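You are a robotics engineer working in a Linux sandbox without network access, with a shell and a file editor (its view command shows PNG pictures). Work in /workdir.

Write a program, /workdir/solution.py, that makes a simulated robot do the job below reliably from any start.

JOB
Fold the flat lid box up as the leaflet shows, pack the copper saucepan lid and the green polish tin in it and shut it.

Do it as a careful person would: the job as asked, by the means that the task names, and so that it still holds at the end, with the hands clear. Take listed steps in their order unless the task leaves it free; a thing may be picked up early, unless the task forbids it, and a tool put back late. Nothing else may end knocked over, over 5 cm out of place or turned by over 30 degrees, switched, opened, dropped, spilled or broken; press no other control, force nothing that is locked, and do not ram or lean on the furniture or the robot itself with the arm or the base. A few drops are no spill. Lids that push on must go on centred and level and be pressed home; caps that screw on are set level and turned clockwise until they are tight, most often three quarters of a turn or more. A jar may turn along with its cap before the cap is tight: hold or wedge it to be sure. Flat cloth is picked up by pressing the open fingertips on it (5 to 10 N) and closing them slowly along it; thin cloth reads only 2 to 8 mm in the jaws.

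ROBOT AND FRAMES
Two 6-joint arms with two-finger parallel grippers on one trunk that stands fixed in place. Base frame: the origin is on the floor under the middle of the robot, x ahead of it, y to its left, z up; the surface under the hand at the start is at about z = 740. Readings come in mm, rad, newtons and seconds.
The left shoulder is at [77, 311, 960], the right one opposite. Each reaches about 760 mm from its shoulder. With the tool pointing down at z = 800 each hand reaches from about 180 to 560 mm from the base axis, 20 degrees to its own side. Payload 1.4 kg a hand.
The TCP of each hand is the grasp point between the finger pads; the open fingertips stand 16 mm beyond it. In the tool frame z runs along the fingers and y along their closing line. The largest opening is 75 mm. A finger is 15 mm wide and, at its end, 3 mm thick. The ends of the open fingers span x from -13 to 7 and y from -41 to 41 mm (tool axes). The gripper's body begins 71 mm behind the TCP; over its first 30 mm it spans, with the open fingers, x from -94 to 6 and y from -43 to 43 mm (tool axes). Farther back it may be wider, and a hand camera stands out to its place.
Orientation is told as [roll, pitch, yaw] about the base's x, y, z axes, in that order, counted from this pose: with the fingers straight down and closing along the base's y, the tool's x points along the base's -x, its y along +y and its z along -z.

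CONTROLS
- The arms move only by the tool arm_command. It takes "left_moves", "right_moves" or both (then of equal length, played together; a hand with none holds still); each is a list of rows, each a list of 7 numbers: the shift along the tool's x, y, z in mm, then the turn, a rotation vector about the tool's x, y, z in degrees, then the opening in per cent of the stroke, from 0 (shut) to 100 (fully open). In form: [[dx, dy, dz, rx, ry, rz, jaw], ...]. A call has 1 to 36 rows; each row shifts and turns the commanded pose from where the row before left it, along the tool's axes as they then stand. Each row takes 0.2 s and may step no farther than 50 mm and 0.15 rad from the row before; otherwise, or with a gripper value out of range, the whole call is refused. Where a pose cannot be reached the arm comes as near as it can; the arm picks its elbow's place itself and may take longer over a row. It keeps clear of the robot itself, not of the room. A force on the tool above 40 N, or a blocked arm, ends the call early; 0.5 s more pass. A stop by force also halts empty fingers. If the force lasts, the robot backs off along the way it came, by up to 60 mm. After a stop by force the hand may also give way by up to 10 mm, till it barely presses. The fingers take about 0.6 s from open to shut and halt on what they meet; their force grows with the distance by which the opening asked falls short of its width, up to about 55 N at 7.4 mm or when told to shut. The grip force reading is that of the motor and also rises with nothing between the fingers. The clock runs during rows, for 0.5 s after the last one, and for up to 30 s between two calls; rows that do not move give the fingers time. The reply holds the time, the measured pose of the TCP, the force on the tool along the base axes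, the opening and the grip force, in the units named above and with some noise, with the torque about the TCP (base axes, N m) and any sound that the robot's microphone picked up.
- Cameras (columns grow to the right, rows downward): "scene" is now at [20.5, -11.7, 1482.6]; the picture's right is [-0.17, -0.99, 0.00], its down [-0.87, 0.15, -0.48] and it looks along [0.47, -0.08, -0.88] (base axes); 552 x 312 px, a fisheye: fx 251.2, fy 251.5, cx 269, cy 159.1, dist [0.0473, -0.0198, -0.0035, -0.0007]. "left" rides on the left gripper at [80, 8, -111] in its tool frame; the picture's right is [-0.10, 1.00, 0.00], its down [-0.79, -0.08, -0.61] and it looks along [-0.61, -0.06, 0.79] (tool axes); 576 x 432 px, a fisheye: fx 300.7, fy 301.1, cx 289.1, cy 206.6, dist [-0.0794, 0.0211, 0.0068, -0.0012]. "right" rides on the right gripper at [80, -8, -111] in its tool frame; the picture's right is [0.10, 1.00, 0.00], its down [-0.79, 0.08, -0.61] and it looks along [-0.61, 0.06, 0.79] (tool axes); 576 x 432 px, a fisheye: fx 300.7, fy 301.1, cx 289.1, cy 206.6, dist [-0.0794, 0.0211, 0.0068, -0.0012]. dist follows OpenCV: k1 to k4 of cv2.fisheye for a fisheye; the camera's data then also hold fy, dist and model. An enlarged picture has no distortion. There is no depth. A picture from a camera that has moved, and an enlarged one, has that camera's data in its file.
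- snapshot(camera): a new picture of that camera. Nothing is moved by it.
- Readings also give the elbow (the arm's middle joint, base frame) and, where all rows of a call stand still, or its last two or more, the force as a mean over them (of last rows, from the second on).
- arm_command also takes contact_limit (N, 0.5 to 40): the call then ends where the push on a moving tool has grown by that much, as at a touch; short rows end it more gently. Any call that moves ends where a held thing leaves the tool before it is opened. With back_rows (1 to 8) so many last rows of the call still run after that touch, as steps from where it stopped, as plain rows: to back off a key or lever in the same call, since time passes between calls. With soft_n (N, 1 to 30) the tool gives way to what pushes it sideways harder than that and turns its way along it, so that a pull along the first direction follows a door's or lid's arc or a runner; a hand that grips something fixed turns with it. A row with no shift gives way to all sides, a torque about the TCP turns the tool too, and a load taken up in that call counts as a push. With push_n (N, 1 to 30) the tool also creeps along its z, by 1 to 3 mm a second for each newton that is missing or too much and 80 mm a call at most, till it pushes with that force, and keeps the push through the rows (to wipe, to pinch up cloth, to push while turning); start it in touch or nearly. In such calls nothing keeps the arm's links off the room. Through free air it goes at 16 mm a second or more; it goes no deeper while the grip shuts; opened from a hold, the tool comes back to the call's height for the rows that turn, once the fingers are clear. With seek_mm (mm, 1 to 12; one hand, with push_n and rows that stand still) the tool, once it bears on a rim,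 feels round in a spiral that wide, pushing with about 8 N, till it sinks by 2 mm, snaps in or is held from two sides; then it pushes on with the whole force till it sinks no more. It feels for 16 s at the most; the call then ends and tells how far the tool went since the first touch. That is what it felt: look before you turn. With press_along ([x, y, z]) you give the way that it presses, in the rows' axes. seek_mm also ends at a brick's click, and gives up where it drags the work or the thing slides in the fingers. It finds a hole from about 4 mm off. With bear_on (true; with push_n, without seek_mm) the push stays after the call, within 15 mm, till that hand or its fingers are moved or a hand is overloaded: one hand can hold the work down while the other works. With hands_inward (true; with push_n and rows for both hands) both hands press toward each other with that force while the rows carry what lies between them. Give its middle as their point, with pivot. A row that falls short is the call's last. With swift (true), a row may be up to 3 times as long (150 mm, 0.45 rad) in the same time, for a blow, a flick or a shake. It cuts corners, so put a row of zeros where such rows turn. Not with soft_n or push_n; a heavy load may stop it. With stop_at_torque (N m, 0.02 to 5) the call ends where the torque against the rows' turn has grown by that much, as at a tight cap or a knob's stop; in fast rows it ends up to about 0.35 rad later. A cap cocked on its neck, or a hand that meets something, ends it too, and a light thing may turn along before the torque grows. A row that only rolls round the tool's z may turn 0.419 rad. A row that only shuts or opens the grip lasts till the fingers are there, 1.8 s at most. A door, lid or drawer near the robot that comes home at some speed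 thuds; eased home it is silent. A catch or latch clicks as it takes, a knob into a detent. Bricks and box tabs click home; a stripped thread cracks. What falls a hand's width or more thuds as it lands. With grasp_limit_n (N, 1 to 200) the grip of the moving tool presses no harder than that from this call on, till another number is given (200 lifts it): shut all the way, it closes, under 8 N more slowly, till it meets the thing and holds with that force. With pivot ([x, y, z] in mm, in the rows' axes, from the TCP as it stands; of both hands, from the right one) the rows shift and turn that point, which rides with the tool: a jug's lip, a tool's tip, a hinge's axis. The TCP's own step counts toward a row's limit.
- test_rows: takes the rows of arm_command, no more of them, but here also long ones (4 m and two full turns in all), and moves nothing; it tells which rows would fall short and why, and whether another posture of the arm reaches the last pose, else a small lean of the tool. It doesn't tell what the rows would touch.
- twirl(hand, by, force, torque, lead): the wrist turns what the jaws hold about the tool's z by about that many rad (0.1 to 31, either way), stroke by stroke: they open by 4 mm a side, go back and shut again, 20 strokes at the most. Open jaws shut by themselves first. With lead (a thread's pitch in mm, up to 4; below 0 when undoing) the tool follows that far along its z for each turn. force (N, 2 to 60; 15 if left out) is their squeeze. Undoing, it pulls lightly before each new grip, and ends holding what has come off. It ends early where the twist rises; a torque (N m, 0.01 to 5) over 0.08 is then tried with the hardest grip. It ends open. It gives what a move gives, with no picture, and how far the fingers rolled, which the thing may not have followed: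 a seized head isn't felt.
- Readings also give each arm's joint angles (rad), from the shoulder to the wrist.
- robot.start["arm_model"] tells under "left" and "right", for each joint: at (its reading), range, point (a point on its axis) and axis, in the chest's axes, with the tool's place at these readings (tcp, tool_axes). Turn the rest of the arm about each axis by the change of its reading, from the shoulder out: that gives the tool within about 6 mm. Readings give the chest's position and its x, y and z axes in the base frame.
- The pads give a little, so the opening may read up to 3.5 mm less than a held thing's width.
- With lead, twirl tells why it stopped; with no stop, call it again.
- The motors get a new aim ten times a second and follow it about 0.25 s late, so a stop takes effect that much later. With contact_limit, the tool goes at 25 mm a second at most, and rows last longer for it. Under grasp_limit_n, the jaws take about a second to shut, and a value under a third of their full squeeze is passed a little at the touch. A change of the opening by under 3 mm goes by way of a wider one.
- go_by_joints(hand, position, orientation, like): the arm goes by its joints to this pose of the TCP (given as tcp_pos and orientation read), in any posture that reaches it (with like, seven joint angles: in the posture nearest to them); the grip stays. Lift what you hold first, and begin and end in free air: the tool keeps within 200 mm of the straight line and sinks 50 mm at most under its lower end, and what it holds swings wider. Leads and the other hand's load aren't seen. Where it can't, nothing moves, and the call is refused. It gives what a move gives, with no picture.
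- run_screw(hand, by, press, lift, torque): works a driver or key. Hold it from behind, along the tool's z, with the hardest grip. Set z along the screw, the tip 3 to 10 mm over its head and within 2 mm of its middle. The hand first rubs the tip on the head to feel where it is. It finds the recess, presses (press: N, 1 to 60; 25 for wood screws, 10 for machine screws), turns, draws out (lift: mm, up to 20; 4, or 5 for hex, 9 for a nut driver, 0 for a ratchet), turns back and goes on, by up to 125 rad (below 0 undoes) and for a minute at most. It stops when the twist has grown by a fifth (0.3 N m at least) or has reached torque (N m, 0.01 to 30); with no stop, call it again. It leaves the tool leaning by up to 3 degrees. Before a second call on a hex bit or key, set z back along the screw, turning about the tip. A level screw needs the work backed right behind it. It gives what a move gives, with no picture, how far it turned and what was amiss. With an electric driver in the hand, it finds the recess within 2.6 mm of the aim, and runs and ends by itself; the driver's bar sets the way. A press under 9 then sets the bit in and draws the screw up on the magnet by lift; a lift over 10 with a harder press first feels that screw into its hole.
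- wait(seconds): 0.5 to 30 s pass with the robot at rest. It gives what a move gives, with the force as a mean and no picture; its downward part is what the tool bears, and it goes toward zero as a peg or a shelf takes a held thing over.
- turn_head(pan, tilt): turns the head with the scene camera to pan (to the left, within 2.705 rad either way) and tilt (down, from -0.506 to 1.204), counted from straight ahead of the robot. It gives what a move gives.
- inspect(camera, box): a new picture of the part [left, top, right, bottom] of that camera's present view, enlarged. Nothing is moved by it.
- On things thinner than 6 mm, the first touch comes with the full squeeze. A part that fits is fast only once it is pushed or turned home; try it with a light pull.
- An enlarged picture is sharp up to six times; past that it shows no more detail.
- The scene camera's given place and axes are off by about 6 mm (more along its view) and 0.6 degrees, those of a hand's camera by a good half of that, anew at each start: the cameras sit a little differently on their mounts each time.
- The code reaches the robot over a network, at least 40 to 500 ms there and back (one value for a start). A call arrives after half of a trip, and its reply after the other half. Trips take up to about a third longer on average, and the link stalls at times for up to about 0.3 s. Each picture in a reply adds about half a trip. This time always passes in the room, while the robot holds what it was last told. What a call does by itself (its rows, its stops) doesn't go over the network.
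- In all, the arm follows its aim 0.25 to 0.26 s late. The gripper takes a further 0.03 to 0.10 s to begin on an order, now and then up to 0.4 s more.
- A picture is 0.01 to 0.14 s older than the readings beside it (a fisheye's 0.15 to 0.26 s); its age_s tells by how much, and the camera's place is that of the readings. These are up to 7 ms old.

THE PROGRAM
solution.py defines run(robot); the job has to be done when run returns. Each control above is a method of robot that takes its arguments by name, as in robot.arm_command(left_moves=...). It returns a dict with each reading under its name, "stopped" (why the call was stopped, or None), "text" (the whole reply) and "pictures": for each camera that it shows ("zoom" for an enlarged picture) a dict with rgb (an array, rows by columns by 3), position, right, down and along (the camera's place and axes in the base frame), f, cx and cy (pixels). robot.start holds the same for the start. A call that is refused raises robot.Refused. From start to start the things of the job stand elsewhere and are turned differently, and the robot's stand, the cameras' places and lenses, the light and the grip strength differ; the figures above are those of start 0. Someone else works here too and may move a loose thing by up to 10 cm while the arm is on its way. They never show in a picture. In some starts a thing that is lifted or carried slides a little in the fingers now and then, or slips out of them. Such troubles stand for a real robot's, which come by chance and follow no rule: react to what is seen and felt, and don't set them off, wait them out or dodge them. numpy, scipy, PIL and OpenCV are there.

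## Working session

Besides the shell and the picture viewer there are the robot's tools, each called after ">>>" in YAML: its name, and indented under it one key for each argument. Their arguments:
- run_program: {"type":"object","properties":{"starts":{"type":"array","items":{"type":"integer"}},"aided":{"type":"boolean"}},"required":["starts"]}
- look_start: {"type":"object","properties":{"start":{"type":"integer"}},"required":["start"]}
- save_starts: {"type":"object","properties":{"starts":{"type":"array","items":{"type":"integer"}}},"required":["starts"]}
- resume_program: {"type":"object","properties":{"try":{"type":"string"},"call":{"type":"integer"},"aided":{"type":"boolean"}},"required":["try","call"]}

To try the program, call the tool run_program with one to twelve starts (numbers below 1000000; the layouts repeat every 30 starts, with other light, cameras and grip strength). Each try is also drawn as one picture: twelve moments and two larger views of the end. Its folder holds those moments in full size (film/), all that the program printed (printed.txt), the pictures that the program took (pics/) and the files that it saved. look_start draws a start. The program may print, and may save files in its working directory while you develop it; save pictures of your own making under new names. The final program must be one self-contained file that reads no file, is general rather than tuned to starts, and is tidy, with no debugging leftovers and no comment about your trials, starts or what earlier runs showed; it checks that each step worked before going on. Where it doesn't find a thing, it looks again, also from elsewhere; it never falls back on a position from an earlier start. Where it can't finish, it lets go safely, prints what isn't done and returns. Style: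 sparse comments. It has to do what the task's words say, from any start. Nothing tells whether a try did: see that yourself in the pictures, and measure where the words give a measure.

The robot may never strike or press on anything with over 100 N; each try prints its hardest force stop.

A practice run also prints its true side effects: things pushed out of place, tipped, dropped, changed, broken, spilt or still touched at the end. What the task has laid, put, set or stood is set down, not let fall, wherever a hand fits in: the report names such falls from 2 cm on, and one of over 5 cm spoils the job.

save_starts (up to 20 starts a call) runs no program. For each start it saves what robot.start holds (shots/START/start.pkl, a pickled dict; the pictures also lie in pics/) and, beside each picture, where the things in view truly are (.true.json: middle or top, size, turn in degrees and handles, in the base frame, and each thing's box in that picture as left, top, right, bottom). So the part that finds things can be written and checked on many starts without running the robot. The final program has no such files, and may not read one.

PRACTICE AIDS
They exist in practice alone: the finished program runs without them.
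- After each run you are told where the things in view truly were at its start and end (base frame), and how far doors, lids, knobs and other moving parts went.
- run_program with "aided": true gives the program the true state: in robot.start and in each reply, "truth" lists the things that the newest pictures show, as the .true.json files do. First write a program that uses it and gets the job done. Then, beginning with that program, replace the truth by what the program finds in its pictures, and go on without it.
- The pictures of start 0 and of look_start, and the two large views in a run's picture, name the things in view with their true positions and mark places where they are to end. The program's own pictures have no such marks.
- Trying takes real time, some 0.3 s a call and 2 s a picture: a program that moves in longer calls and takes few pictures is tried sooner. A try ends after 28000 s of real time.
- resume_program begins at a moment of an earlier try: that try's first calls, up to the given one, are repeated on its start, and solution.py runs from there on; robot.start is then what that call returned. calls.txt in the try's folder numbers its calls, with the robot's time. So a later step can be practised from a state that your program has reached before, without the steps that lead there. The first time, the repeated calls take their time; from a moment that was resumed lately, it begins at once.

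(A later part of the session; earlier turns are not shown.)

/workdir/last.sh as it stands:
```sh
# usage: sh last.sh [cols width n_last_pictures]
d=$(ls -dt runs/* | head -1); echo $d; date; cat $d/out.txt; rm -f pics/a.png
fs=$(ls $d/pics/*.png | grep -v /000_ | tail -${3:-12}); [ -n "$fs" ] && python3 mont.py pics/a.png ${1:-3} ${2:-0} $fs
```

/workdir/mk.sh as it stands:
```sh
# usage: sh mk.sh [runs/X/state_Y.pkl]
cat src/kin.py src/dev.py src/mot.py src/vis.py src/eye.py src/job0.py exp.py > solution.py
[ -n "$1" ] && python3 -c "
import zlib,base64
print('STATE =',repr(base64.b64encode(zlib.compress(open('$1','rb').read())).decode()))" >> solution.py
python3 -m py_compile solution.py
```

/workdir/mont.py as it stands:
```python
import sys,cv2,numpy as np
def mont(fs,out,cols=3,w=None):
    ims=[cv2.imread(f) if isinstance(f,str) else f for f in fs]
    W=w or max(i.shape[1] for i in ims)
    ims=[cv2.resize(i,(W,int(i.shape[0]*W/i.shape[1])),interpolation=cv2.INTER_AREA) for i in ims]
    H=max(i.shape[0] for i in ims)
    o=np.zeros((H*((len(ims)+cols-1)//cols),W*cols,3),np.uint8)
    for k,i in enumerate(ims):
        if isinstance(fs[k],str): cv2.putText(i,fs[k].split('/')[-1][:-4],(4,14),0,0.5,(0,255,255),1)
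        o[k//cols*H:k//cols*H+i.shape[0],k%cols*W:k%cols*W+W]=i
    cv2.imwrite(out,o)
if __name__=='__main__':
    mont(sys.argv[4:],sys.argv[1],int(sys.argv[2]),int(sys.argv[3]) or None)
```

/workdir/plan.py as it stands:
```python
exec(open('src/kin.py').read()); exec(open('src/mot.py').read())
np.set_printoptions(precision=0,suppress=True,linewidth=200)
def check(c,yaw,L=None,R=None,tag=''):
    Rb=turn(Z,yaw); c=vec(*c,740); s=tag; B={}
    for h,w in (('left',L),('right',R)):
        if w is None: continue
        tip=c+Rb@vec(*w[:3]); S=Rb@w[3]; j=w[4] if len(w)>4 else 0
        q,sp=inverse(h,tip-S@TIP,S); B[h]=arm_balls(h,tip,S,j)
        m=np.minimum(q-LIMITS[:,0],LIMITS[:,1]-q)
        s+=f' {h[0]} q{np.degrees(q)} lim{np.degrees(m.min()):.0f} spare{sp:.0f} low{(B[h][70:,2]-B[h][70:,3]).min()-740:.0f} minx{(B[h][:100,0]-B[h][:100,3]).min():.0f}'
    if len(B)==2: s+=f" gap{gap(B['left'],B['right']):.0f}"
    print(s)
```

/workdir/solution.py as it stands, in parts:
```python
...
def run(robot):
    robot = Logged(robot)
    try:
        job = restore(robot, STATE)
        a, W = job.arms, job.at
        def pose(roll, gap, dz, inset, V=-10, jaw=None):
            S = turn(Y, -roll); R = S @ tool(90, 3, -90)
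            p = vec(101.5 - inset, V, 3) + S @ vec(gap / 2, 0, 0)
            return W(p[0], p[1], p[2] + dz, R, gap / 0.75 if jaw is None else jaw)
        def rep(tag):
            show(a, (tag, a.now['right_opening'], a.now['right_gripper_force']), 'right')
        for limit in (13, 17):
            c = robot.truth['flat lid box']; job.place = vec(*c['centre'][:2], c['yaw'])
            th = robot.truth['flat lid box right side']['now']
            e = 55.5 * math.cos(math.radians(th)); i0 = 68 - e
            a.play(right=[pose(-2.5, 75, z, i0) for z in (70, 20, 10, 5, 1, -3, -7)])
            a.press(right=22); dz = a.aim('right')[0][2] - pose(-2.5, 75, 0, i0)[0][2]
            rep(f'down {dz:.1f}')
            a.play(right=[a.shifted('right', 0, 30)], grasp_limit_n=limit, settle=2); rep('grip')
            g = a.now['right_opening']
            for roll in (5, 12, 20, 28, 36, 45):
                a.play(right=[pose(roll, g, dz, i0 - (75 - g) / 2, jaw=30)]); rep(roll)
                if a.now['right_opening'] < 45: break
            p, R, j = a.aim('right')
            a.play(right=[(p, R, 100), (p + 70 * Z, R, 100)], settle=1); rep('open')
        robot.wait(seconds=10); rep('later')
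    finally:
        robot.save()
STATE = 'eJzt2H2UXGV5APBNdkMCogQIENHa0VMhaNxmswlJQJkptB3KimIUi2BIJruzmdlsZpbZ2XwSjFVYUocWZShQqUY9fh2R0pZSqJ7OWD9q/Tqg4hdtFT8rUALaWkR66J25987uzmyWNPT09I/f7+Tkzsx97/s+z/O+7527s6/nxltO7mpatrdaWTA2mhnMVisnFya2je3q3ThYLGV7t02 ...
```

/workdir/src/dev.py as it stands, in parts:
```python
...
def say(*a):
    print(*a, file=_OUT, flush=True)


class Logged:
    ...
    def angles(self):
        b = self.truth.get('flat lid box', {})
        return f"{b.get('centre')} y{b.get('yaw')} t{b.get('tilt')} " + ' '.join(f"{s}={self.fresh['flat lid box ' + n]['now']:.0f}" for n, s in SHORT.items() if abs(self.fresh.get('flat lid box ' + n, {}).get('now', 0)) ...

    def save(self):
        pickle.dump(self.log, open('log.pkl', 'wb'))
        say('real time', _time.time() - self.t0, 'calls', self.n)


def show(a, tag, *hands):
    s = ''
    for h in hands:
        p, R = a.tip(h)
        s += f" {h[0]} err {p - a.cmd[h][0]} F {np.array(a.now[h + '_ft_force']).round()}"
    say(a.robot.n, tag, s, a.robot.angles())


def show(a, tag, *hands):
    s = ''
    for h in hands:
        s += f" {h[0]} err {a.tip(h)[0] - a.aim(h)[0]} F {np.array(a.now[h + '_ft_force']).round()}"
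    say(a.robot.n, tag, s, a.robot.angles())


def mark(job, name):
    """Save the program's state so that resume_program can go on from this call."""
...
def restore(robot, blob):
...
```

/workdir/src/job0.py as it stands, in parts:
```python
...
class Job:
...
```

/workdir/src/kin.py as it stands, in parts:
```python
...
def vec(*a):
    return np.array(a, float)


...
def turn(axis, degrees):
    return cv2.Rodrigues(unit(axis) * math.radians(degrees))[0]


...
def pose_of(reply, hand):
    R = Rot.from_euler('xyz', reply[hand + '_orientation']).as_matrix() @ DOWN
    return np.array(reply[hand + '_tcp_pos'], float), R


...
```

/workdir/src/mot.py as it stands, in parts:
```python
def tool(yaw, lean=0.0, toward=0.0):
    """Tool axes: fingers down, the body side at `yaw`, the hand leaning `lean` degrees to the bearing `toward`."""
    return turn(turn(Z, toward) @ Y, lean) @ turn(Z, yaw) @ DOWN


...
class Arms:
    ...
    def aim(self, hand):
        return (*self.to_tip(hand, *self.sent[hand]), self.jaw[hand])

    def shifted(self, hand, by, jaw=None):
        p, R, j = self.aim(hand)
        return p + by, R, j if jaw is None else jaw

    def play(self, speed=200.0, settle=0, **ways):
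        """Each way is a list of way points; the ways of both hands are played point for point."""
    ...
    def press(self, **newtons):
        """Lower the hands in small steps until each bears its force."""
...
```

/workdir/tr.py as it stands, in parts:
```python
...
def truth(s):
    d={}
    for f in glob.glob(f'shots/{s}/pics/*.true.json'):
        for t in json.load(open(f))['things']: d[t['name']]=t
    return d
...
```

```bash
cd /workdir && cat > exp.py <<'E'


def run(robot):
    robot = Logged(robot)
    try:
        job = restore(robot, STATE)
        a, W = job.arms, job.at
        def pose(roll, gap, dz, inset, V=-10, jaw=None):
            S = turn(Y, -roll); R = S @ tool(90, 3, -90)
            p = vec(101.5 - inset, V, 3 + 3 * math.sin(math.radians(max(roll, 0)))) + S @ vec(gap / 2, 0, 0)
            return W(p[0], p[1], p[2] + dz, R, gap / 0.75 if jaw is None else jaw)
        def rep(tag):
            show(a, (tag, a.now['right_opening'], a.now['right_gripper_force']), 'right')
        for limit in (13, 13, 13, 13):
          try:
            c = robot.truth['flat lid box']; job.place = vec(*c['centre'][:2], c['yaw'])
            th = robot.truth['flat lid box right side']['now']
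            e = 55.5 * math.cos(math.radians(th)); i0 = 13
            a.play(right=[pose(-2.5, 75, z, i0) for z in (70, 20, 10, 5, 1, -3, -7)])
            a.press(right=15); dz = a.aim('right')[0][2] - pose(-2.5, 75, 0, i0)[0][2]
            rep(f'down {dz:.1f}')
            g0 = min(75, e + i0 + 2)
            a.play(right=[pose(-2.5, g0, dz, i0), pose(-2.5, g0, dz, i0, jaw=0)], grasp_limit_n=limit, settle=1); rep('grip')
            g = a.now['right_opening']
            for roll in (20, 45):
                a.play(right=[pose(r, g, dz, i0 - (g0 - g) / 2, jaw=0) for r in (roll - 15, roll - 7.5, roll)]); rep(roll)
            p, R, j = a.aim('right')
            a.play(right=[(p + 8 * Z, R, 100), (p + 70 * Z, R, 100)], settle=1); rep('open')
          except Stopped as e:
            say(e); a.play(right=[a.shifted('right', 0, 100), a.shifted('right', 70 * Z, 100)]); rep('up')
        robot.wait(seconds=10); rep('later')
    finally:
        robot.save()
E
sh mk.sh runs/012_start1/state_cal.pkl
```

```text
(no output)
```

>>> resume_program:
  try: "012_start1"
  call: 32
  aided: true

```text
start 1: the program ran to its end; ended at 169 s after 27 calls; force stops 0; side effects: none; picture: runs/017_start1/film.png
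truly, at the start (base frame, mm): flat lid box middle [333.0, -13.0, 741.0], turned -8.0 degrees; copper saucepan lid middle [421.0, 488.0, 755.0], turned -132.0 degrees; flat lid box inside top [333.0, -11.0, 743.0], turned -8.0 degrees; green polish tin middle [524.0, -278.0, 749.0], turned 120.0 degrees; flat lid box front wall middle [317.0, -126.0, 741.0], turned to -0.0 degrees (shut 90.0, open 0.0); flat lid box wall top middle [313.0, -157.0, 741.0], turned to -0.0 degrees (shut 90.0, open 0.0); flat lid box inner wall middle [309.0, -187.0, 741.0], turned to -0.0 degrees (shut 90.0, open 0.0); flat lid box left front ear middle [190.0, -107.0, 741.0], turned to -0.0 degrees (shut 90.0, open 0.0); flat lid box right front ear middle [445.0, -142.0, 741.0], turned to -0.0 degrees (shut 90.0, open 0.0); flat lid box left side middle [205.0, 5.0, 741.0], turned to 0.0 degrees (shut 90.0, open 0.0); flat lid box right side middle [461.0, -31.0, 741.0], turned to 0.0 degrees (shut 90.0, open 0.0); flat lid box back wall middle [349.0, 100.0, 741.0], turned to -0.0 degrees (shut 90.0, open 0.0); flat lid box left back ear middle [221.0, 116.0, 741.0], turned to 0.0 degrees (shut 90.0, open 0.0); flat lid box right back ear middle [476.0, 81.0, 741.0], turned to 0.0 degrees (shut 90.0, open 0.0); flat lid box lid flap middle [378.0, 312.0, 741.0], turned to 0.0 degrees (shut 90.0, open 0.0); flat lid box lid middle [364.0, 208.0, 741.0], turned to 0.0 degrees (shut 90.0, open 0.0)
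truly, at the end (base frame, mm): flat lid box middle [349.0, -17.0, 741.0], turned -5.0 degrees; copper saucepan lid middle [421.0, 488.0, 755.0], turned -132.0 degrees; flat lid box inside top [349.0, -15.0, 743.0], turned -5.0 degrees; green polish tin middle [524.0, -278.0, 749.0], turned 120.0 degrees; flat lid box right side middle [472.0, -27.0, 758.0], turned to 37.2 degrees (shut 90.0, open 0.0); flat lid box right front ear middle [462.0, -140.0, 758.0], turned to 0.0 degrees (shut 90.0, open 0.0); flat lid box right back ear middle [481.0, 85.0, 758.0], turned to 0.0 degrees (shut 90.0, open 0.0); flat lid box front wall middle [339.0, -131.0, 742.0], turned to 0.1 degrees (shut 90.0, open 0.0); flat lid box back wall middle [358.0, 97.0, 742.0], turned to 0.0 degrees (shut 90.0, open 0.0); flat lid box wall top middle [336.0, -162.0, 742.0], turned to -0.0 degrees (shut 90.0, open 0.0); flat lid box inner wall middle [334.0, -192.0, 742.0], turned to -0.0 degrees (shut 90.0, open 0.0); leaflet middle [689.0, 19.0, 873.0], turned -81.0 degrees; flat lid box left side middle [220.0, -6.0, 742.0], turned to 0.1 degrees (shut 90.0, open 0.0); flat lid box right lid wing middle [486.0, 199.0, 742.0], turned to 0.1 degrees (shut 90.0, open 0.0); flat lid box left front ear middle [211.0, -118.0, 742.0], turned to 0.2 degrees (shut 90.0, open 0.0); flat lid box lid middle [368.0, 205.0, 742.0], turned to -0.0 degrees (shut 90.0, open 0.0)
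truly, parts that move: flat lid box front wall turns from 90 (shut) to 0 (open) degrees: -0 at the start, -0 to 0.2 on the way, 0.1 at the end; flat lid box wall top turns from 90 (shut) to 0 (open) degrees: -0 at the start, -0 to -0 on the way, -0 at the end; flat lid box inner wall turns from 90 (shut) to 0 (open) degrees: -0 at the start, -0 to -0 on the way, -0 at the end; flat lid box left front ear turns from 90 (shut) to 0 (open) degrees: -0 at the start, -0 to 0.2 on the way, 0.2 at the end; flat lid box right front ear turns from 90 (shut) to 0 (open) degrees: -0 at the start, -0 to -0 on the way, 0 at the end; flat lid box left side turns from 90 (shut) to 0 (open) degrees: 0 at the start, 0 to 0.1 on the way, 0.1 at the end; flat lid box right side turns from 90 (shut) to 0 (open) degrees: 0 at the start, 0 to 75.8 on the way, 37.2 at the end; flat lid box back wall turns from 90 (shut) to 0 (open) degrees: -0 at the start, -0 to 0.1 on the way, 0 at the end
```

```bash
cd /workdir && sh last.sh
```

```text
runs/017_start1
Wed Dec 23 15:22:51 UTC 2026
35 ('down -11.0', 74.9, 0.2)  r err [-0.5 -1.9 10.6] F [ 3.  5. 16.] [333.0, -13.0, 741.0] y-8.0 t0 
36 ('grip', 67.3, 10.9)  r err [-0.2 -1.2 10.3] F [ 0.  0. 16.] [335.0, -13.0, 741.0] y-8.0 t0 
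37 (20, 50.8, 0.1)  r err [-3.2 -2.   7.4] F [-6. -1. 17.] [339.0, -14.0, 741.0] y-7.0 t0 S+=4
38 (45, 23.1, 0.1)  r err [-0.3  0.5 -1.2] F [-2. -2.  2.] [348.0, -17.0, 741.0] y-7.0 t0 S+=4
39 ('open', 74.9, 0.0)  r err [ 1.8 -1.5 -0.8] F [ 1.  1. -3.] [347.0, -16.0, 741.0] y-7.0 t0 S+=4
41 ('down -10.0', 74.9, 0.1)  r err [ 0.5 -1.4  9.5] F [ 1.  1. 16.] [347.0, -16.0, 741.0] y-7.0 t0 S+=4
42 ('grip', 66.0, 10.7)  r err [ 0.4 -1.3  9.5] F [-1. -0. 14.] [349.0, -17.0, 741.0] y-7.0 t0 S+=4
43 (20, 53.1, 0.1)  r err [ 1.3 -2.2  7.7] F [-2.  2. 15.] [347.0, -16.0, 741.0] y-7.0 t0 S+=11
44 (45, 16.2, 0.0)  r err [ 1.  -0.1  0.1] F [-1. -0.  3.] [353.0, -18.0, 742.0] y-6.0 t0 S+=11
45 ('open', 74.9, 0.1)  r err [ 1.4 -2.6 -2.1] F [ 0.  1. -3.] [352.0, -17.0, 741.0] y-6.0 t0 S+=11
48 ('down -11.9', 74.9, 0.0)  r err [-0.6 -2.4 11.3] F [-4. -2. 15.] [352.0, -17.0, 741.0] y-6.0 t0 S+=11
49 ('grip', 66.7, 10.5)  r err [-1.1 -1.7 11.3] F [ 2.  3. 16.] [353.0, -18.0, 741.0] y-6.0 t0 S+=11
50 (20, 51.2, 13.9)  r err [ 2.4 -2.7  9.2] F [-2.  4. 18.] [349.0, -16.0, 741.0] y-6.0 t0 S+=29
51 (45, 50.5, 11.0)  r err [ 4.1 -2.3  7.7] F [-2.  1.  9.] [351.0, -17.0, 741.0] y-5.0 t0 S+=54
52 ('open', 74.9, 0.2)  r err [ 3.2 -1.7 -2.5] F [-1. -3. -1.] [347.0, -16.0, 741.0] y-6.0 t0 S+=23
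54 ('down -9.1', 74.9, 0.0)  r err [ 1.2 -1.   8.9] F [ 5.  4. 15.] [347.0, -16.0, 741.0] y-6.0 t0 S+=23
55 ('grip', 47.5, 11.6)  r err [ 3.8 -1.1  9.4] F [ 5.  3. 15.] [346.0, -16.0, 741.0] y-6.0 t0 S+=26
56 (20, 46.9, 9.3)  r err [ 2.7 -2.4  8.9] F [ 0.  3. 16.] [346.0, -16.0, 741.0] y-6.0 t0 S+=49
57 (45, 45.2, 7.8)  r err [ 5.  -2.1  9.6] F [-3.  1. 11.] [350.0, -17.0, 741.0] y-5.0 t0 S+=76
58 ('open', 74.9, 0.1)  r err [ 1.  -0.5 -3.8] F [-0. -0. -3.] [349.0, -17.0, 741.0] y-5.0 t0 S+=37
59 ('later', 74.9, 0.1)  r err [ 1.  -0.5 -3.8] F [-0. -0. -3.] [349.0, -17.0, 741.0] y-5.0 t0 S+=37
real time 125.74893522262573 calls 59
```

```bash
cd /workdir && cat > t.py <<'E'
exec(open('plan.py').read())
for th in (37,90,130,170):
    u=101.5+47*math.cos(math.radians(th))-37; w=3+47*math.sin(math.radians(th))
    for yl in (0,30):
        check((349,-17),-5,L=(10,65,3,tool(yl,30,90)),R=(u,-40,w,tool(90,12,-90),100),tag=f'{th} {yl}')
E
python3 t.py; tail -3 runs/017_start1/calls.txt
```

```text
37 0 l q[-25.  43. 106.  20. 118. -23.] lim60 spare157 low54 minx264 r q[ 32.  48.  80.  45.  80. -53.] lim43 spare84 low109 minx364 gap47
37 30 l q[-23.  43. 109.  18. 118. -50.] lim60 spare167 low35 minx268 r q[ 32.  48.  80.  45.  80. -53.] lim43 spare84 low109 minx364 gap62
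90 0 l q[-25.  43. 106.  20. 118. -23.] lim60 spare157 low54 minx264 r q[ 35.  40.  90.  42.  81. -50.] lim46 spare110 low128 minx327 gap59
90 30 l q[-23.  43. 109.  18. 118. -50.] lim60 spare167 low35 minx268 r q[ 35.  40.  90.  42.  81. -50.] lim46 spare110 low128 minx327 gap65
130 0 l q[-25.  43. 106.  20. 118. -23.] lim60 spare157 low54 minx264 r q[ 37.  37.  99.  37.  81. -47.] lim51 spare135 low117 minx298 gap52
130 30 l q[-23.  43. 109.  18. 118. -50.] lim60 spare167 low35 minx268 r q[ 37.  37.  99.  37.  81. -47.] lim51 spare135 low117 minx298 gap59
170 0 l q[-25.  43. 106.  20. 118. -23.] lim60 spare157 low54 minx264 r q[ 39.  38. 104.  30.  81. -45.] lim58 spare152 low89 minx283 gap39
170 30 l q[-23.  43. 109.  18. 118. -50.] lim60 spare167 low35 minx268 r q[ 39.  38. 104.  30.  81. -45.] lim58 spare152 low89 minx283 gap45
57 155.8 s arm_command
58 157.9 s arm_command
59 168.7 s wait
```

```bash
cd /workdir
cat > exp.py <<'E'


def run(robot):
    robot = Logged(robot)
    try:
        job = restore(robot, STATE)
        a, W = job.arms, job.at
        a.now = robot.wait(seconds=0.5); a.sent['right'] = pose_of(a.now, 'right'); a.sent['right'][0][2] += 3.8
        c = robot.truth['flat lid box']; job.place = vec(*c['centre'][:2], c['yaw'])
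        a.play(left=[W(10, 65, w, tool(15, 30, 90)) for w in (100, 20, 12, 7, 3, -1, -5)])
        a.press(left=15); show(a, 'hold', 'left')
        def at(th, r=47):
            t = math.radians(th)
            return W(101.5 + r * math.cos(t) - 36, -40, 3 + r * math.sin(t), tool(90, 8, -90), 100)
        def out(th):
            return W(101.5 + 56 * math.cos(math.radians(th)) - 36, -40, 56 * math.sin(math.radians(th)) - 8, tool(90, 8, -90), 100)
        for th, hold in ((90, 0), (90, 15), (115, 0), (140, 0), (160, 0), (180, 0)):
            now = robot.truth['flat lid box right side']['now']
            p, R, j = out(now - 15)
            try:
                a.play(right=[(p + 70 * Z, R, j), (p, R, j)] + [out(t) for t in np.arange(now, 90, 10)] + [at(t) for t in np.linspace(90, th, 6)], settle=1)
            except Stopped as e: pass
            if hold: robot.wait(seconds=hold)
            show(a, th, 'right')
            a.play(right=[a.shifted('right', vec(25, 0, 60))], settle=2); show(a, 'free')
        robot.wait(seconds=10); show(a, 'later')
        mark(job, 'end')
    finally:
        robot.save()
E
sh mk.sh runs/012_start1/state_cal.pkl
```

```text
(no output)
```

>>> resume_program:
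  try: "017_start1"
  call: 58
  aided: true

```text
start 1: the program ran to its end; ended at 228 s after 19 calls; force stops 0; side effects: lid box is still touched; picture: runs/018_start1/film.png
truly, at the start (base frame, mm): flat lid box middle [333.0, -13.0, 741.0], turned -8.0 degrees; copper saucepan lid middle [421.0, 488.0, 755.0], turned -132.0 degrees; flat lid box inside top [333.0, -11.0, 743.0], turned -8.0 degrees; green polish tin middle [524.0, -278.0, 749.0], turned 120.0 degrees; flat lid box front wall middle [317.0, -126.0, 741.0], turned to -0.0 degrees (shut 90.0, open 0.0); flat lid box wall top middle [313.0, -157.0, 741.0], turned to -0.0 degrees (shut 90.0, open 0.0); flat lid box inner wall middle [309.0, -187.0, 741.0], turned to -0.0 degrees (shut 90.0, open 0.0); flat lid box left front ear middle [190.0, -107.0, 741.0], turned to -0.0 degrees (shut 90.0, open 0.0); flat lid box right front ear middle [445.0, -142.0, 741.0], turned to -0.0 degrees (shut 90.0, open 0.0); flat lid box left side middle [205.0, 5.0, 741.0], turned to 0.0 degrees (shut 90.0, open 0.0); flat lid box right side middle [461.0, -31.0, 741.0], turned to 0.0 degrees (shut 90.0, open 0.0); flat lid box back wall middle [349.0, 100.0, 741.0], turned to -0.0 degrees (shut 90.0, open 0.0); flat lid box left back ear middle [221.0, 116.0, 741.0], turned to 0.0 degrees (shut 90.0, open 0.0); flat lid box right back ear middle [476.0, 81.0, 741.0], turned to 0.0 degrees (shut 90.0, open 0.0); flat lid box lid flap middle [378.0, 312.0, 741.0], turned to 0.0 degrees (shut 90.0, open 0.0); flat lid box lid middle [364.0, 208.0, 741.0], turned to 0.0 degrees (shut 90.0, open 0.0)
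truly, at the end (base frame, mm): flat lid box middle [330.0, -26.0, 741.0], turned -14.0 degrees; copper saucepan lid middle [421.0, 488.0, 755.0], turned -132.0 degrees; flat lid box inside top [331.0, -24.0, 743.0], turned -14.0 degrees; green polish tin middle [524.0, -278.0, 749.0], turned 120.0 degrees; flat lid box back wall middle [357.0, 85.0, 741.0], turned to 0.0 degrees (shut 90.0, open 0.0); flat lid box right side middle [445.0, -53.0, 764.0], turned to 53.7 degrees (shut 90.0, open 0.0); flat lid box right back ear middle [473.0, 55.0, 762.0], turned to -5.6 degrees (shut 90.0, open 0.0); flat lid box right front ear middle [418.0, -163.0, 764.0], turned to -0.0 degrees (shut 90.0, open 0.0); flat lid box front wall middle [303.0, -137.0, 742.0], turned to 0.0 degrees (shut 90.0, open 0.0); flat lid box left back ear middle [231.0, 114.0, 742.0], turned to 1.1 degrees (shut 90.0, open 0.0); flat lid box lid middle [382.0, 191.0, 742.0], turned to -0.0 degrees (shut 90.0, open 0.0); flat lid box wall top middle [296.0, -167.0, 742.0], turned to 0.0 degrees (shut 90.0, open 0.0); flat lid box left side middle [205.0, 4.0, 742.0], turned to 0.2 degrees (shut 90.0, open 0.0); flat lid box inner wall middle [289.0, -196.0, 742.0], turned to 0.0 degrees (shut 90.0, open 0.0); flat lid box right lid wing middle [498.0, 167.0, 742.0], turned to 0.1 degrees (shut 90.0, open 0.0); flat lid box left lid wing middle [268.0, 222.0, 742.0], turned to 0.0 degrees (shut 90.0, open 0.0)
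truly, parts that move: flat lid box front wall turns from 90 (shut) to 0 (open) degrees: -0 at the start, -0 to 1 on the way, 0 at the end; flat lid box wall top turns from 90 (shut) to 0 (open) degrees: -0 at the start, -0.2 to -0 on the way, 0 at the end; flat lid box inner wall turns from 90 (shut) to 0 (open) degrees: -0 at the start, -0.1 to -0 on the way, 0 at the end; flat lid box left front ear turns from 90 (shut) to 0 (open) degrees: -0 at the start, -0 to 0.2 on the way, 0.2 at the end; flat lid box right front ear turns from 90 (shut) to 0 (open) degrees: -0 at the start, -0 to -0 on the way, -0 at the end; flat lid box left side turns from 90 (shut) to 0 (open) degrees: 0 at the start, 0 to 0.2 on the way, 0.2 at the end; flat lid box right side turns from 90 (shut) to 0 (open) degrees: 0 at the start, 0 to 98.3 on the way, 53.7 at the end; flat lid box back wall turns from 90 (shut) to 0 (open) degrees: -0 at the start, -0 to 0.1 on the way, 0 at the end
```

```bash
cd /workdir && sh last.sh
```

```text
runs/018_start1
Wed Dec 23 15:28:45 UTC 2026
37 hold  l err [-2.7 -4.8 13. ] F [ 1.  6. 16.] [349.0, -22.0, 741.0] y-5.0 t0 S+=37
38 90  r err [ 6.9 -2.6 -4.5] F [ 7.  2. -3.] [346.0, -24.0, 741.0] y-6.0 t0 S+=79
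39 free  [346.0, -25.0, 741.0] y-6.0 t0 S+=41
41 90  r err [ 7.1 -0.5 -2.5] F [ 7.  2. -2.] [345.0, -25.0, 741.0] y-7.0 t0 S+=77
42 free  [344.0, -26.0, 741.0] y-7.0 t0 S+=43
43 115  r err [14.9 -1.5 -0.1] F [8. 0. 1.] [344.0, -26.0, 741.0] y-7.0 t0 S+=88 BE+=-6
44 free  [343.0, -26.0, 741.0] y-7.0 t0 S+=47 BE-=1 BE+=-1
45 140  r err [23.4  0.3  4.7] F [ 7. -0.  4.] [343.0, -26.0, 741.0] y-7.0 t0 S+=94 BE-=1 BE+=-18
46 free  [339.0, -26.0, 741.0] y-9.0 t0 S+=50 BE-=1 BE+=-5 FW=1
47 160  r err [25.6  4.   4.2] F [ 4. -5.  7.] [339.0, -26.0, 741.0] y-9.0 t0 S+=98 BE-=1 BE+=-22 FW=1
48 free  [331.0, -26.0, 741.0] y-13.0 t0 S+=54 BE-=1 BE+=-6
49 180  r err [53.8 -2.5 15. ] F [ 8. -7. 17.] [331.0, -26.0, 741.0] y-13.0 t0 S+=58 BE-=1 BE+=-6
50 free  [330.0, -26.0, 741.0] y-14.0 t0 S+=54 BE-=1 BE+=-6
51 later  [330.0, -26.0, 741.0] y-14.0 t0 S+=54 BE-=1 BE+=-6
== MARK end call 51 time 217.0 [330.0, -26.0, 741.0] y-14.0 t0 S+=54 BE-=1 BE+=-6
real time 55.4925537109375 calls 51ls: cannot access 'runs/018_start1/pics/*.png': No such file or directory
```

```bash
cd /workdir && tail -2 runs/018_start1/calls.txt; sed -i 's|^fs=.*|fs=$(ls $d/pics/*.png 2>/dev/null \| grep -v /000_ \| tail -${3:-12}); [ -n "$fs" ] \&\& python3 mont.py pics/a.png ${1:-3} ${2:-0} $fs; tail -1 $d/calls.txt|' last.sh
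python3 - <<'E'
s=open('exp.py').read()
s=s.replace("W(10, 65, w, tool(15, 30, 90))","W(-35, 50, w, tool(35, 22, 110))")
s=s.replace("((90, 0), (90, 15), (115, 0), (140, 0), (160, 0), (180, 0))","((120, 0), (145, 0), (165, 0), (185, 0))")
s=s.replace("a.shifted('right', vec(25, 0, 60))]","at(100), out(50), (out(50)[0] + 40 * Z, R, j)]")
s=s.replace("- 36, -40,","- 42, -30,")
open('exp.py','w').write(s)
E
sh mk.sh runs/012_start1/state_cal.pkl
```

```text
76 217.0 s arm_command
77 227.8 s wait
```

>>> resume_program:
  try: "017_start1"
  call: 58
  aided: true

```text
start 1: the program crashed; ended at 163 s after 2 calls; force stops 0; side effects: none; picture: runs/019_start1/film.png
truly, at the start (base frame, mm): flat lid box middle [333.0, -13.0, 741.0], turned -8.0 degrees; copper saucepan lid middle [421.0, 488.0, 755.0], turned -132.0 degrees; flat lid box inside top [333.0, -11.0, 743.0], turned -8.0 degrees; green polish tin middle [524.0, -278.0, 749.0], turned 120.0 degrees; flat lid box front wall middle [317.0, -126.0, 741.0], turned to -0.0 degrees (shut 90.0, open 0.0); flat lid box wall top middle [313.0, -157.0, 741.0], turned to -0.0 degrees (shut 90.0, open 0.0); flat lid box inner wall middle [309.0, -187.0, 741.0], turned to -0.0 degrees (shut 90.0, open 0.0); flat lid box left front ear middle [190.0, -107.0, 741.0], turned to -0.0 degrees (shut 90.0, open 0.0); flat lid box right front ear middle [445.0, -142.0, 741.0], turned to -0.0 degrees (shut 90.0, open 0.0); flat lid box left side middle [205.0, 5.0, 741.0], turned to 0.0 degrees (shut 90.0, open 0.0); flat lid box right side middle [461.0, -31.0, 741.0], turned to 0.0 degrees (shut 90.0, open 0.0); flat lid box back wall middle [349.0, 100.0, 741.0], turned to -0.0 degrees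 (shut 90.0, open 0.0); flat lid box left back ear middle [221.0, 116.0, 741.0], turned to 0.0 degrees (shut 90.0, open 0.0); flat lid box right back ear middle [476.0, 81.0, 741.0], turned to 0.0 degrees (shut 90.0, open 0.0); flat lid box lid flap middle [378.0, 312.0, 741.0], turned to 0.0 degrees (shut 90.0, open 0.0); flat lid box lid middle [364.0, 208.0, 741.0], turned to 0.0 degrees (shut 90.0, open 0.0)
truly, at the end (base frame, mm): flat lid box middle [349.0, -17.0, 741.0], turned -5.0 degrees; copper saucepan lid middle [421.0, 488.0, 755.0], turned -132.0 degrees; flat lid box inside top [349.0, -15.0, 743.0], turned -5.0 degrees; flat lid box right side middle [472.0, -27.0, 758.0], turned to 37.2 degrees (shut 90.0, open 0.0); flat lid box right front ear middle [462.0, -140.0, 758.0], turned to 0.0 degrees (shut 90.0, open 0.0); flat lid box back wall middle [358.0, 97.0, 742.0], turned to 0.0 degrees (shut 90.0, open 0.0); flat lid box right back ear middle [481.0, 85.0, 758.0], turned to 0.0 degrees (shut 90.0, open 0.0); flat lid box left back ear middle [230.0, 106.0, 742.0], turned to 0.2 degrees (shut 90.0, open 0.0); flat lid box left side middle [220.0, -6.0, 742.0], turned to 0.1 degrees (shut 90.0, open 0.0); flat lid box front wall middle [339.0, -131.0, 742.0], turned to 0.1 degrees (shut 90.0, open 0.0); flat lid box wall top middle [336.0, -162.0, 742.0], turned to -0.0 degrees (shut 90.0, open 0.0); flat lid box lid middle [368.0, 205.0, 742.0], turned to -0.0 degrees (shut 90.0, open 0.0); flat lid box inner wall middle [334.0, -192.0, 742.0], turned to -0.0 degrees (shut 90.0, open 0.0); flat lid box left lid wing middle [250.0, 219.0, 742.0], turned to 0.0 degrees (shut 90.0, open 0.0); flat lid box left front ear middle [211.0, -118.0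, 742.0], turned to 0.2 degrees (shut 90.0, open 0.0); leaflet middle [689.0, 19.0, 873.0], turned -81.0 degrees
truly, parts that move: flat lid box front wall turns from 90 (shut) to 0 (open) degrees: -0 at the start, -0 to 0.1 on the way, 0.1 at the end; flat lid box wall top turns from 90 (shut) to 0 (open) degrees: -0 at the start, -0 to -0 on the way, -0 at the end; flat lid box inner wall turns from 90 (shut) to 0 (open) degrees: -0 at the start, -0 to -0 on the way, -0 at the end; flat lid box left front ear turns from 90 (shut) to 0 (open) degrees: -0 at the start, -0 to 0.2 on the way, 0.2 at the end; flat lid box right front ear turns from 90 (shut) to 0 (open) degrees: -0 at the start, -0 to -0 on the way, 0 at the end; flat lid box left side turns from 90 (shut) to 0 (open) degrees: 0 at the start, 0 to 0.1 on the way, 0.1 at the end; flat lid box right side turns from 90 (shut) to 0 (open) degrees: 0 at the start, 0 to 37.2 on the way, 37.2 at the end; flat lid box back wall turns from 90 (shut) to 0 (open) degrees: -0 at the start, -0 to -0 on the way, 0 at the end
Traceback (most recent call last):
  File "solution.py", line 600, in run
    a.play(left=[W(-35, 50, w, tool(35, 22, 110)) for w in (100, 20, 12, 7, 3, -1, -5)])
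    ~~~~~~^^^^^^^^^^^^^^^^^^^^^^^^^^^^^^^^^^^^^^^^^^^^^^^^^^^^^^^^^^^^^^^^^^^^^^^^^^^^^^
  File "solution.py", line 277, in play
    raise Stopped(trouble)
<run_path>.Stopped: left hand out of reach, approached as far as the arm can: row 13 (row 13: the arm would meet the other arm; short by 42.0 mm and 0.0 rad)
```

```bash
cd /workdir && sh last.sh
```

```text
runs/019_start1
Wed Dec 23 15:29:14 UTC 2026
real time 2.001352071762085 calls 34
60 162.6 s arm_command
```

```bash
cd /workdir && cat >> src/dev.py <<'E'


def run(robot):
    import traceback
    robot = Logged(robot); job = None
    try:
        job = restore(robot, STATE) if 'STATE' in globals() else Job(robot)
        go(job, job.arms, robot)
    except Exception:
        say(''.join(traceback.format_exc().splitlines(True)[-7:]))
    finally:
        if job: mark(job, 'end')
        robot.save()
        robot.turn_head(pan=0.1, tilt=-0.4)
E
cat > exp.py <<'E'


def go(job, a, robot):
        W = job.at
        a.now = robot.wait(seconds=0.5); a.sent['right'] = pose_of(a.now, 'right'); a.sent['right'][0][2] += 3.8; robot.n = 59
        c = robot.truth['flat lid box']; job.place = vec(*c['centre'][:2], c['yaw'])
        a.play(right=[W(130, -30, 90, tool(90, 8, -90), 100)])
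        a.play(left=[W(-35, 50, w, tool(35, 22, 110)) for w in (100, 20, 12, 7, 3, -1, -5)])
        a.press(left=15); show(a, 'hold', 'left')
        def at(th, r=47):
            t = math.radians(th)
            return W(101.5 + r * math.cos(t) - 42, -30, 3 + r * math.sin(t), tool(90, 8, -90), 100)
        def out(th):
            return W(101.5 + 56 * math.cos(math.radians(th)) - 38, -30, 56 * math.sin(math.radians(th)) - 8, tool(90, 8, -90), 100)
        for th in (120, 145, 165, 185):
            now = robot.truth['flat lid box right side']['now']
            p, R, j = out(now - 20)
            try:
                a.play(right=[(p + 70 * Z, R, j), (p, R, j)] + [out(t) for t in np.arange(now, 90, 10)] + [at(t) for t in np.linspace(90, th, 6)], settle=1)
            except Stopped as e: say(e)
            show(a, th, 'right')
            a.play(right=[at(100), out(50), (out(50)[0] + 40 * Z, R, j)], settle=2); show(a, 'free')
        robot.wait(seconds=10); show(a, 'later')
E
sh mk.sh runs/012_start1/state_cal.pkl
```

```text
(no output)
```

>>> resume_program:
  try: "017_start1"
  call: 58
  aided: true

```text
start 1: the program ran to its end; ended at 202 s after 13 calls; force stops 1, the hardest at 40 N; side effects: lid box is still touched; picture: runs/020_start1/film.png
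truly, at the start (base frame, mm): flat lid box middle [333.0, -13.0, 741.0], turned -8.0 degrees; copper saucepan lid middle [421.0, 488.0, 755.0], turned -132.0 degrees; flat lid box inside top [333.0, -11.0, 743.0], turned -8.0 degrees; green polish tin middle [524.0, -278.0, 749.0], turned 120.0 degrees; flat lid box front wall middle [317.0, -126.0, 741.0], turned to -0.0 degrees (shut 90.0, open 0.0); flat lid box wall top middle [313.0, -157.0, 741.0], turned to -0.0 degrees (shut 90.0, open 0.0); flat lid box inner wall middle [309.0, -187.0, 741.0], turned to -0.0 degrees (shut 90.0, open 0.0); flat lid box left front ear middle [190.0, -107.0, 741.0], turned to -0.0 degrees (shut 90.0, open 0.0); flat lid box right front ear middle [445.0, -142.0, 741.0], turned to -0.0 degrees (shut 90.0, open 0.0); flat lid box left side middle [205.0, 5.0, 741.0], turned to 0.0 degrees (shut 90.0, open 0.0); flat lid box right side middle [461.0, -31.0, 741.0], turned to 0.0 degrees (shut 90.0, open 0.0); flat lid box back wall middle [349.0, 100.0, 741.0], turned to -0.0 degrees (shut 90.0, open 0.0); flat lid box left back ear middle [221.0, 116.0, 741.0], turned to 0.0 degrees (shut 90.0, open 0.0); flat lid box right back ear middle [476.0, 81.0, 741.0], turned to 0.0 degrees (shut 90.0, open 0.0); flat lid box lid flap middle [378.0, 312.0, 741.0], turned to 0.0 degrees (shut 90.0, open 0.0); flat lid box lid middle [364.0, 208.0, 741.0], turned to 0.0 degrees (shut 90.0, open 0.0)
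truly, at the end (base frame, mm): flat lid box middle [345.0, -27.0, 741.0], turned -7.0 degrees; copper saucepan lid middle [421.0, 488.0, 755.0], turned -132.0 degrees; flat lid box inside top [345.0, -25.0, 743.0], turned -7.0 degrees; flat lid box right side middle [453.0, -40.0, 768.0], turned to 76.3 degrees (shut 90.0, open 0.0); flat lid box back wall middle [360.0, 87.0, 741.0], turned to 0.0 degrees (shut 90.0, open 0.0); flat lid box right front ear middle [439.0, -152.0, 768.0], turned to -0.8 degrees (shut 90.0, open 0.0); flat lid box left back ear middle [231.0, 101.0, 742.0], turned to 0.2 degrees (shut 90.0, open 0.0); flat lid box left side middle [217.0, -10.0, 742.0], turned to 0.1 degrees (shut 90.0, open 0.0); flat lid box right back ear middle [467.0, 71.0, 768.0], turned to -0.8 degrees (shut 90.0, open 0.0); flat lid box front wall middle [331.0, -140.0, 742.0], turned to 0.0 degrees (shut 90.0, open 0.0); flat lid box lid middle [373.0, 195.0, 741.0], turned to -0.0 degrees (shut 90.0, open 0.0); flat lid box wall top middle [327.0, -171.0, 742.0], turned to -0.0 degrees (shut 90.0, open 0.0); flat lid box left lid wing middle [256.0, 213.0, 742.0], turned to 0.0 degrees (shut 90.0, open 0.0); flat lid box left front ear middle [203.0, -122.0, 742.0], turned to 0.2 degrees (shut 90.0, open 0.0); flat lid box inner wall middle [323.0, -201.0, 742.0], turned to -0.0 degrees (shut 90.0, open 0.0); flat lid box right lid wing middle [491.0, 184.0, 742.0], turned to 0.1 degrees (shut 90.0, open 0.0)
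truly, parts that move: flat lid box front wall turns from 90 (shut) to 0 (open) degrees: -0 at the start, -0 to 0.1 on the way, 0 at the end; flat lid box wall top turns from 90 (shut) to 0 (open) degrees: -0 at the start, -0 to -0 on the way, -0 at the end; flat lid box inner wall turns from 90 (shut) to 0 (open) degrees: -0 at the start, -0 to -0 on the way, -0 at the end; flat lid box left front ear turns from 90 (shut) to 0 (open) degrees: -0 at the start, -0 to 0.2 on the way, 0.2 at the end; flat lid box right front ear turns from 90 (shut) to 0 (open) degrees: -0 at the start, -5.4 to -0 on the way, -0.8 at the end; flat lid box left side turns from 90 (shut) to 0 (open) degrees: 0 at the start, 0 to 0.1 on the way, 0.1 at the end; flat lid box right side turns from 90 (shut) to 0 (open) degrees: 0 at the start, 0 to 136.3 on the way, 76.3 at the end; flat lid box back wall turns from 90 (shut) to 0 (open) degrees: -0 at the start, -0 to 0.1 on the way, 0 at the end
```

```bash
cd /workdir && sh last.sh
```

```text
runs/020_start1
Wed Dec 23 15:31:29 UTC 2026
61 hold  l err [ 0.5 -4.6  8.5] F [-1.  6. 17.] [350.0, -22.0, 741.0] y-5.0 t0 S+=37
62 120  r err [14.6 -2.   0.1] F [7. 1. 2.] [348.0, -24.0, 741.0] y-6.0 t0 S+=104
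63 free  [348.0, -24.0, 741.0] y-6.0 t0 S+=52
64 145  r err [13.3 -0.7  0.9] F [6. 3. 3.] [347.0, -25.0, 741.0] y-6.0 t0 S+=133
65 free  [347.0, -25.0, 741.0] y-6.0 t0 S+=67
66 165  r err [18.7  2.1  9.8] F [ 6. -4. 19.] [347.0, -25.0, 741.0] y-6.0 t0 S+=136 FE+=-3 BE+=-3
67 free  [347.0, -25.0, 741.0] y-6.0 t0 S+=73 FE+=-1 BE+=-1
   ! 68 stops so far: 1, the hardest at 40 N | stopped in row 12 (right hand): the force on the tool passed its limit at 40 N (the readings are from after the stop) (hand on the other arm); the commanded pose is now the measured one
stopped in row 12 (right hand): the force on the tool passed its limit at 40 N (the readings are from after the stop) (hand on the other arm); the commanded pose is now the measured one
68 185  r err [0. 0. 0.] F [ 0. -4. 15.] [347.0, -25.0, 741.0] y-6.0 t0 S+=136 FE+=-5 BE+=-5
   ! 69 stops so far: 1, the hardest at 40 N
69 free  [345.0, -27.0, 741.0] y-7.0 t0 S+=76 FE+=-1 BE+=-1
   ! 70 stops so far: 1, the hardest at 40 N
70 later  [345.0, -27.0, 741.0] y-7.0 t0 S+=76 FE+=-1 BE+=-1
== MARK end call 70 time 188.7 [345.0, -27.0, 741.0] y-7.0 t0 S+=76 FE+=-1 BE+=-1
real time 29.27407741546631 calls 70
71 201.8 s turn_head
```

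```bash
cd /workdir
cat tr.py; python3 - <<'E'
import sys; sys.path.insert(0,'/workdir')
from tr import truth
for s in range(30):
    t=truth(s)
    g=lambda n: (t[n]['centre'][:2],t[n].get('yaw')) if n in t else None
    b=g('flat lid box'); l=g('leaflet')
    print(s,b,'leaf',l,'pan',(g('copper saucepan lid') or [0])[0],'tin',(g('green polish tin') or [0])[0])
E
```

```text
import json,glob
def truth(s):
    d={}
    for f in glob.glob(f'shots/{s}/pics/*.true.json'):
        for t in json.load(open(f))['things']: d[t['name']]=t
    return d
if __name__=='__main__':
  import pickle
  for s in range(30):
    d=truth(s); st=pickle.load(open(f'shots/{s}/start.pkl','rb'))
    print('---',s, st['left_tcp_pos'], st['right_tcp_pos'], st['chest position'], st['head pan, tilt'])
    for n,t in d.items():
        if 'moves' not in t: print('  ',n,t.get('centre',t.get('top')),t['size'],t['yaw'],t.get('foot_top_z'))
0 ([452.0, -106.0], 11.0) leaf None pan [599.0, 430.0] tin [643.0, -286.0]
1 ([333.0, -13.0], -8.0) leaf None pan [421.0, 488.0] tin [524.0, -278.0]
2 ([457.0, -174.0], 34.0) leaf None pan [578.0, 359.0] tin [411.0, -450.0]
3 ([491.0, 97.0], -1.0) leaf None pan [557.0, 531.0] tin [393.0, -323.0]
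4 ([435.0, 12.0], 16.0) leaf None pan [413.0, 445.0] tin [550.0, -381.0]
5 ([399.0, 105.0], 27.0) leaf None pan [507.0, 529.0] tin [354.0, -139.0]
6 ([364.0, -111.0], 8.0) leaf None pan [351.0, 386.0] tin [282.0, -383.0]
7 ([410.0, 31.0], -24.0) leaf None pan [441.0, 558.0] tin [308.0, -210.0]
8 ([476.0, 86.0], -11.0) leaf None pan [428.0, 511.0] tin [494.0, -330.0]
9 ([509.0, 12.0], 28.0) leaf None pan [724.0, 340.0] tin [601.0, -287.0]
10 ([429.0, 107.0], -27.0) leaf None pan [361.0, 495.0] tin [478.0, -234.0]
11 ([431.0, 17.0], -10.0) leaf None pan [451.0, 428.0] tin [602.0, -223.0]
12 ([491.0, 71.0], -1.0) leaf None pan [427.0, 512.0] tin [422.0, -285.0]
13 ([326.0, -13.0], 14.0) leaf None pan [329.0, 412.0] tin [259.0, -358.0]
14 ([363.0, 100.0], 7.0) leaf None pan [516.0, 495.0] tin [385.0, -284.0]
15 ([471.0, -157.0], -17.0) leaf None pan [429.0, 416.0] tin [554.0, -455.0]
16 ([449.0, -150.0], 28.0) leaf None pan [377.0, 382.0] tin [553.0, -483.0]
17 ([412.0, -109.0], 16.0) leaf None pan [407.0, 410.0] tin [407.0, -403.0]
18 ([479.0, 108.0], 6.0) leaf None pan [607.0, 599.0] tin [436.0, -167.0]
19 ([504.0, -27.0], 33.0) leaf None pan [455.0, 443.0] tin [562.0, -337.0]
20 ([486.0, 41.0], 18.0) leaf None pan [504.0, 495.0] tin [505.0, -271.0]
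21 ([379.0, -1.0], -12.0) leaf None pan [353.0, 476.0] tin [512.0, -229.0]
22 ([360.0, 1.0], 5.0) leaf None pan [578.0, 376.0] tin [387.0, -323.0]
23 ([483.0, 128.0], -11.0) leaf None pan [396.0, 625.0] tin [371.0, -277.0]
24 ([505.0, -10.0], 29.0) leaf None pan [604.0, 366.0] tin [466.0, -371.0]
25 ([478.0, -24.0], 7.0) leaf None pan [453.0, 441.0] tin [624.0, -309.0]
26 ([456.0, -29.0], -6.0) leaf None pan [444.0, 472.0] tin [592.0, -218.0]
27 ([475.0, -92.0], 33.0) leaf None pan [475.0, 375.0] tin [580.0, -361.0]
28 ([505.0, -107.0], 21.0) leaf None pan [415.0, 317.0] tin [433.0, -440.0]
29 ([417.0, -74.0], -6.0) leaf None pan [493.0, 387.0] tin [474.0, -357.0]
```

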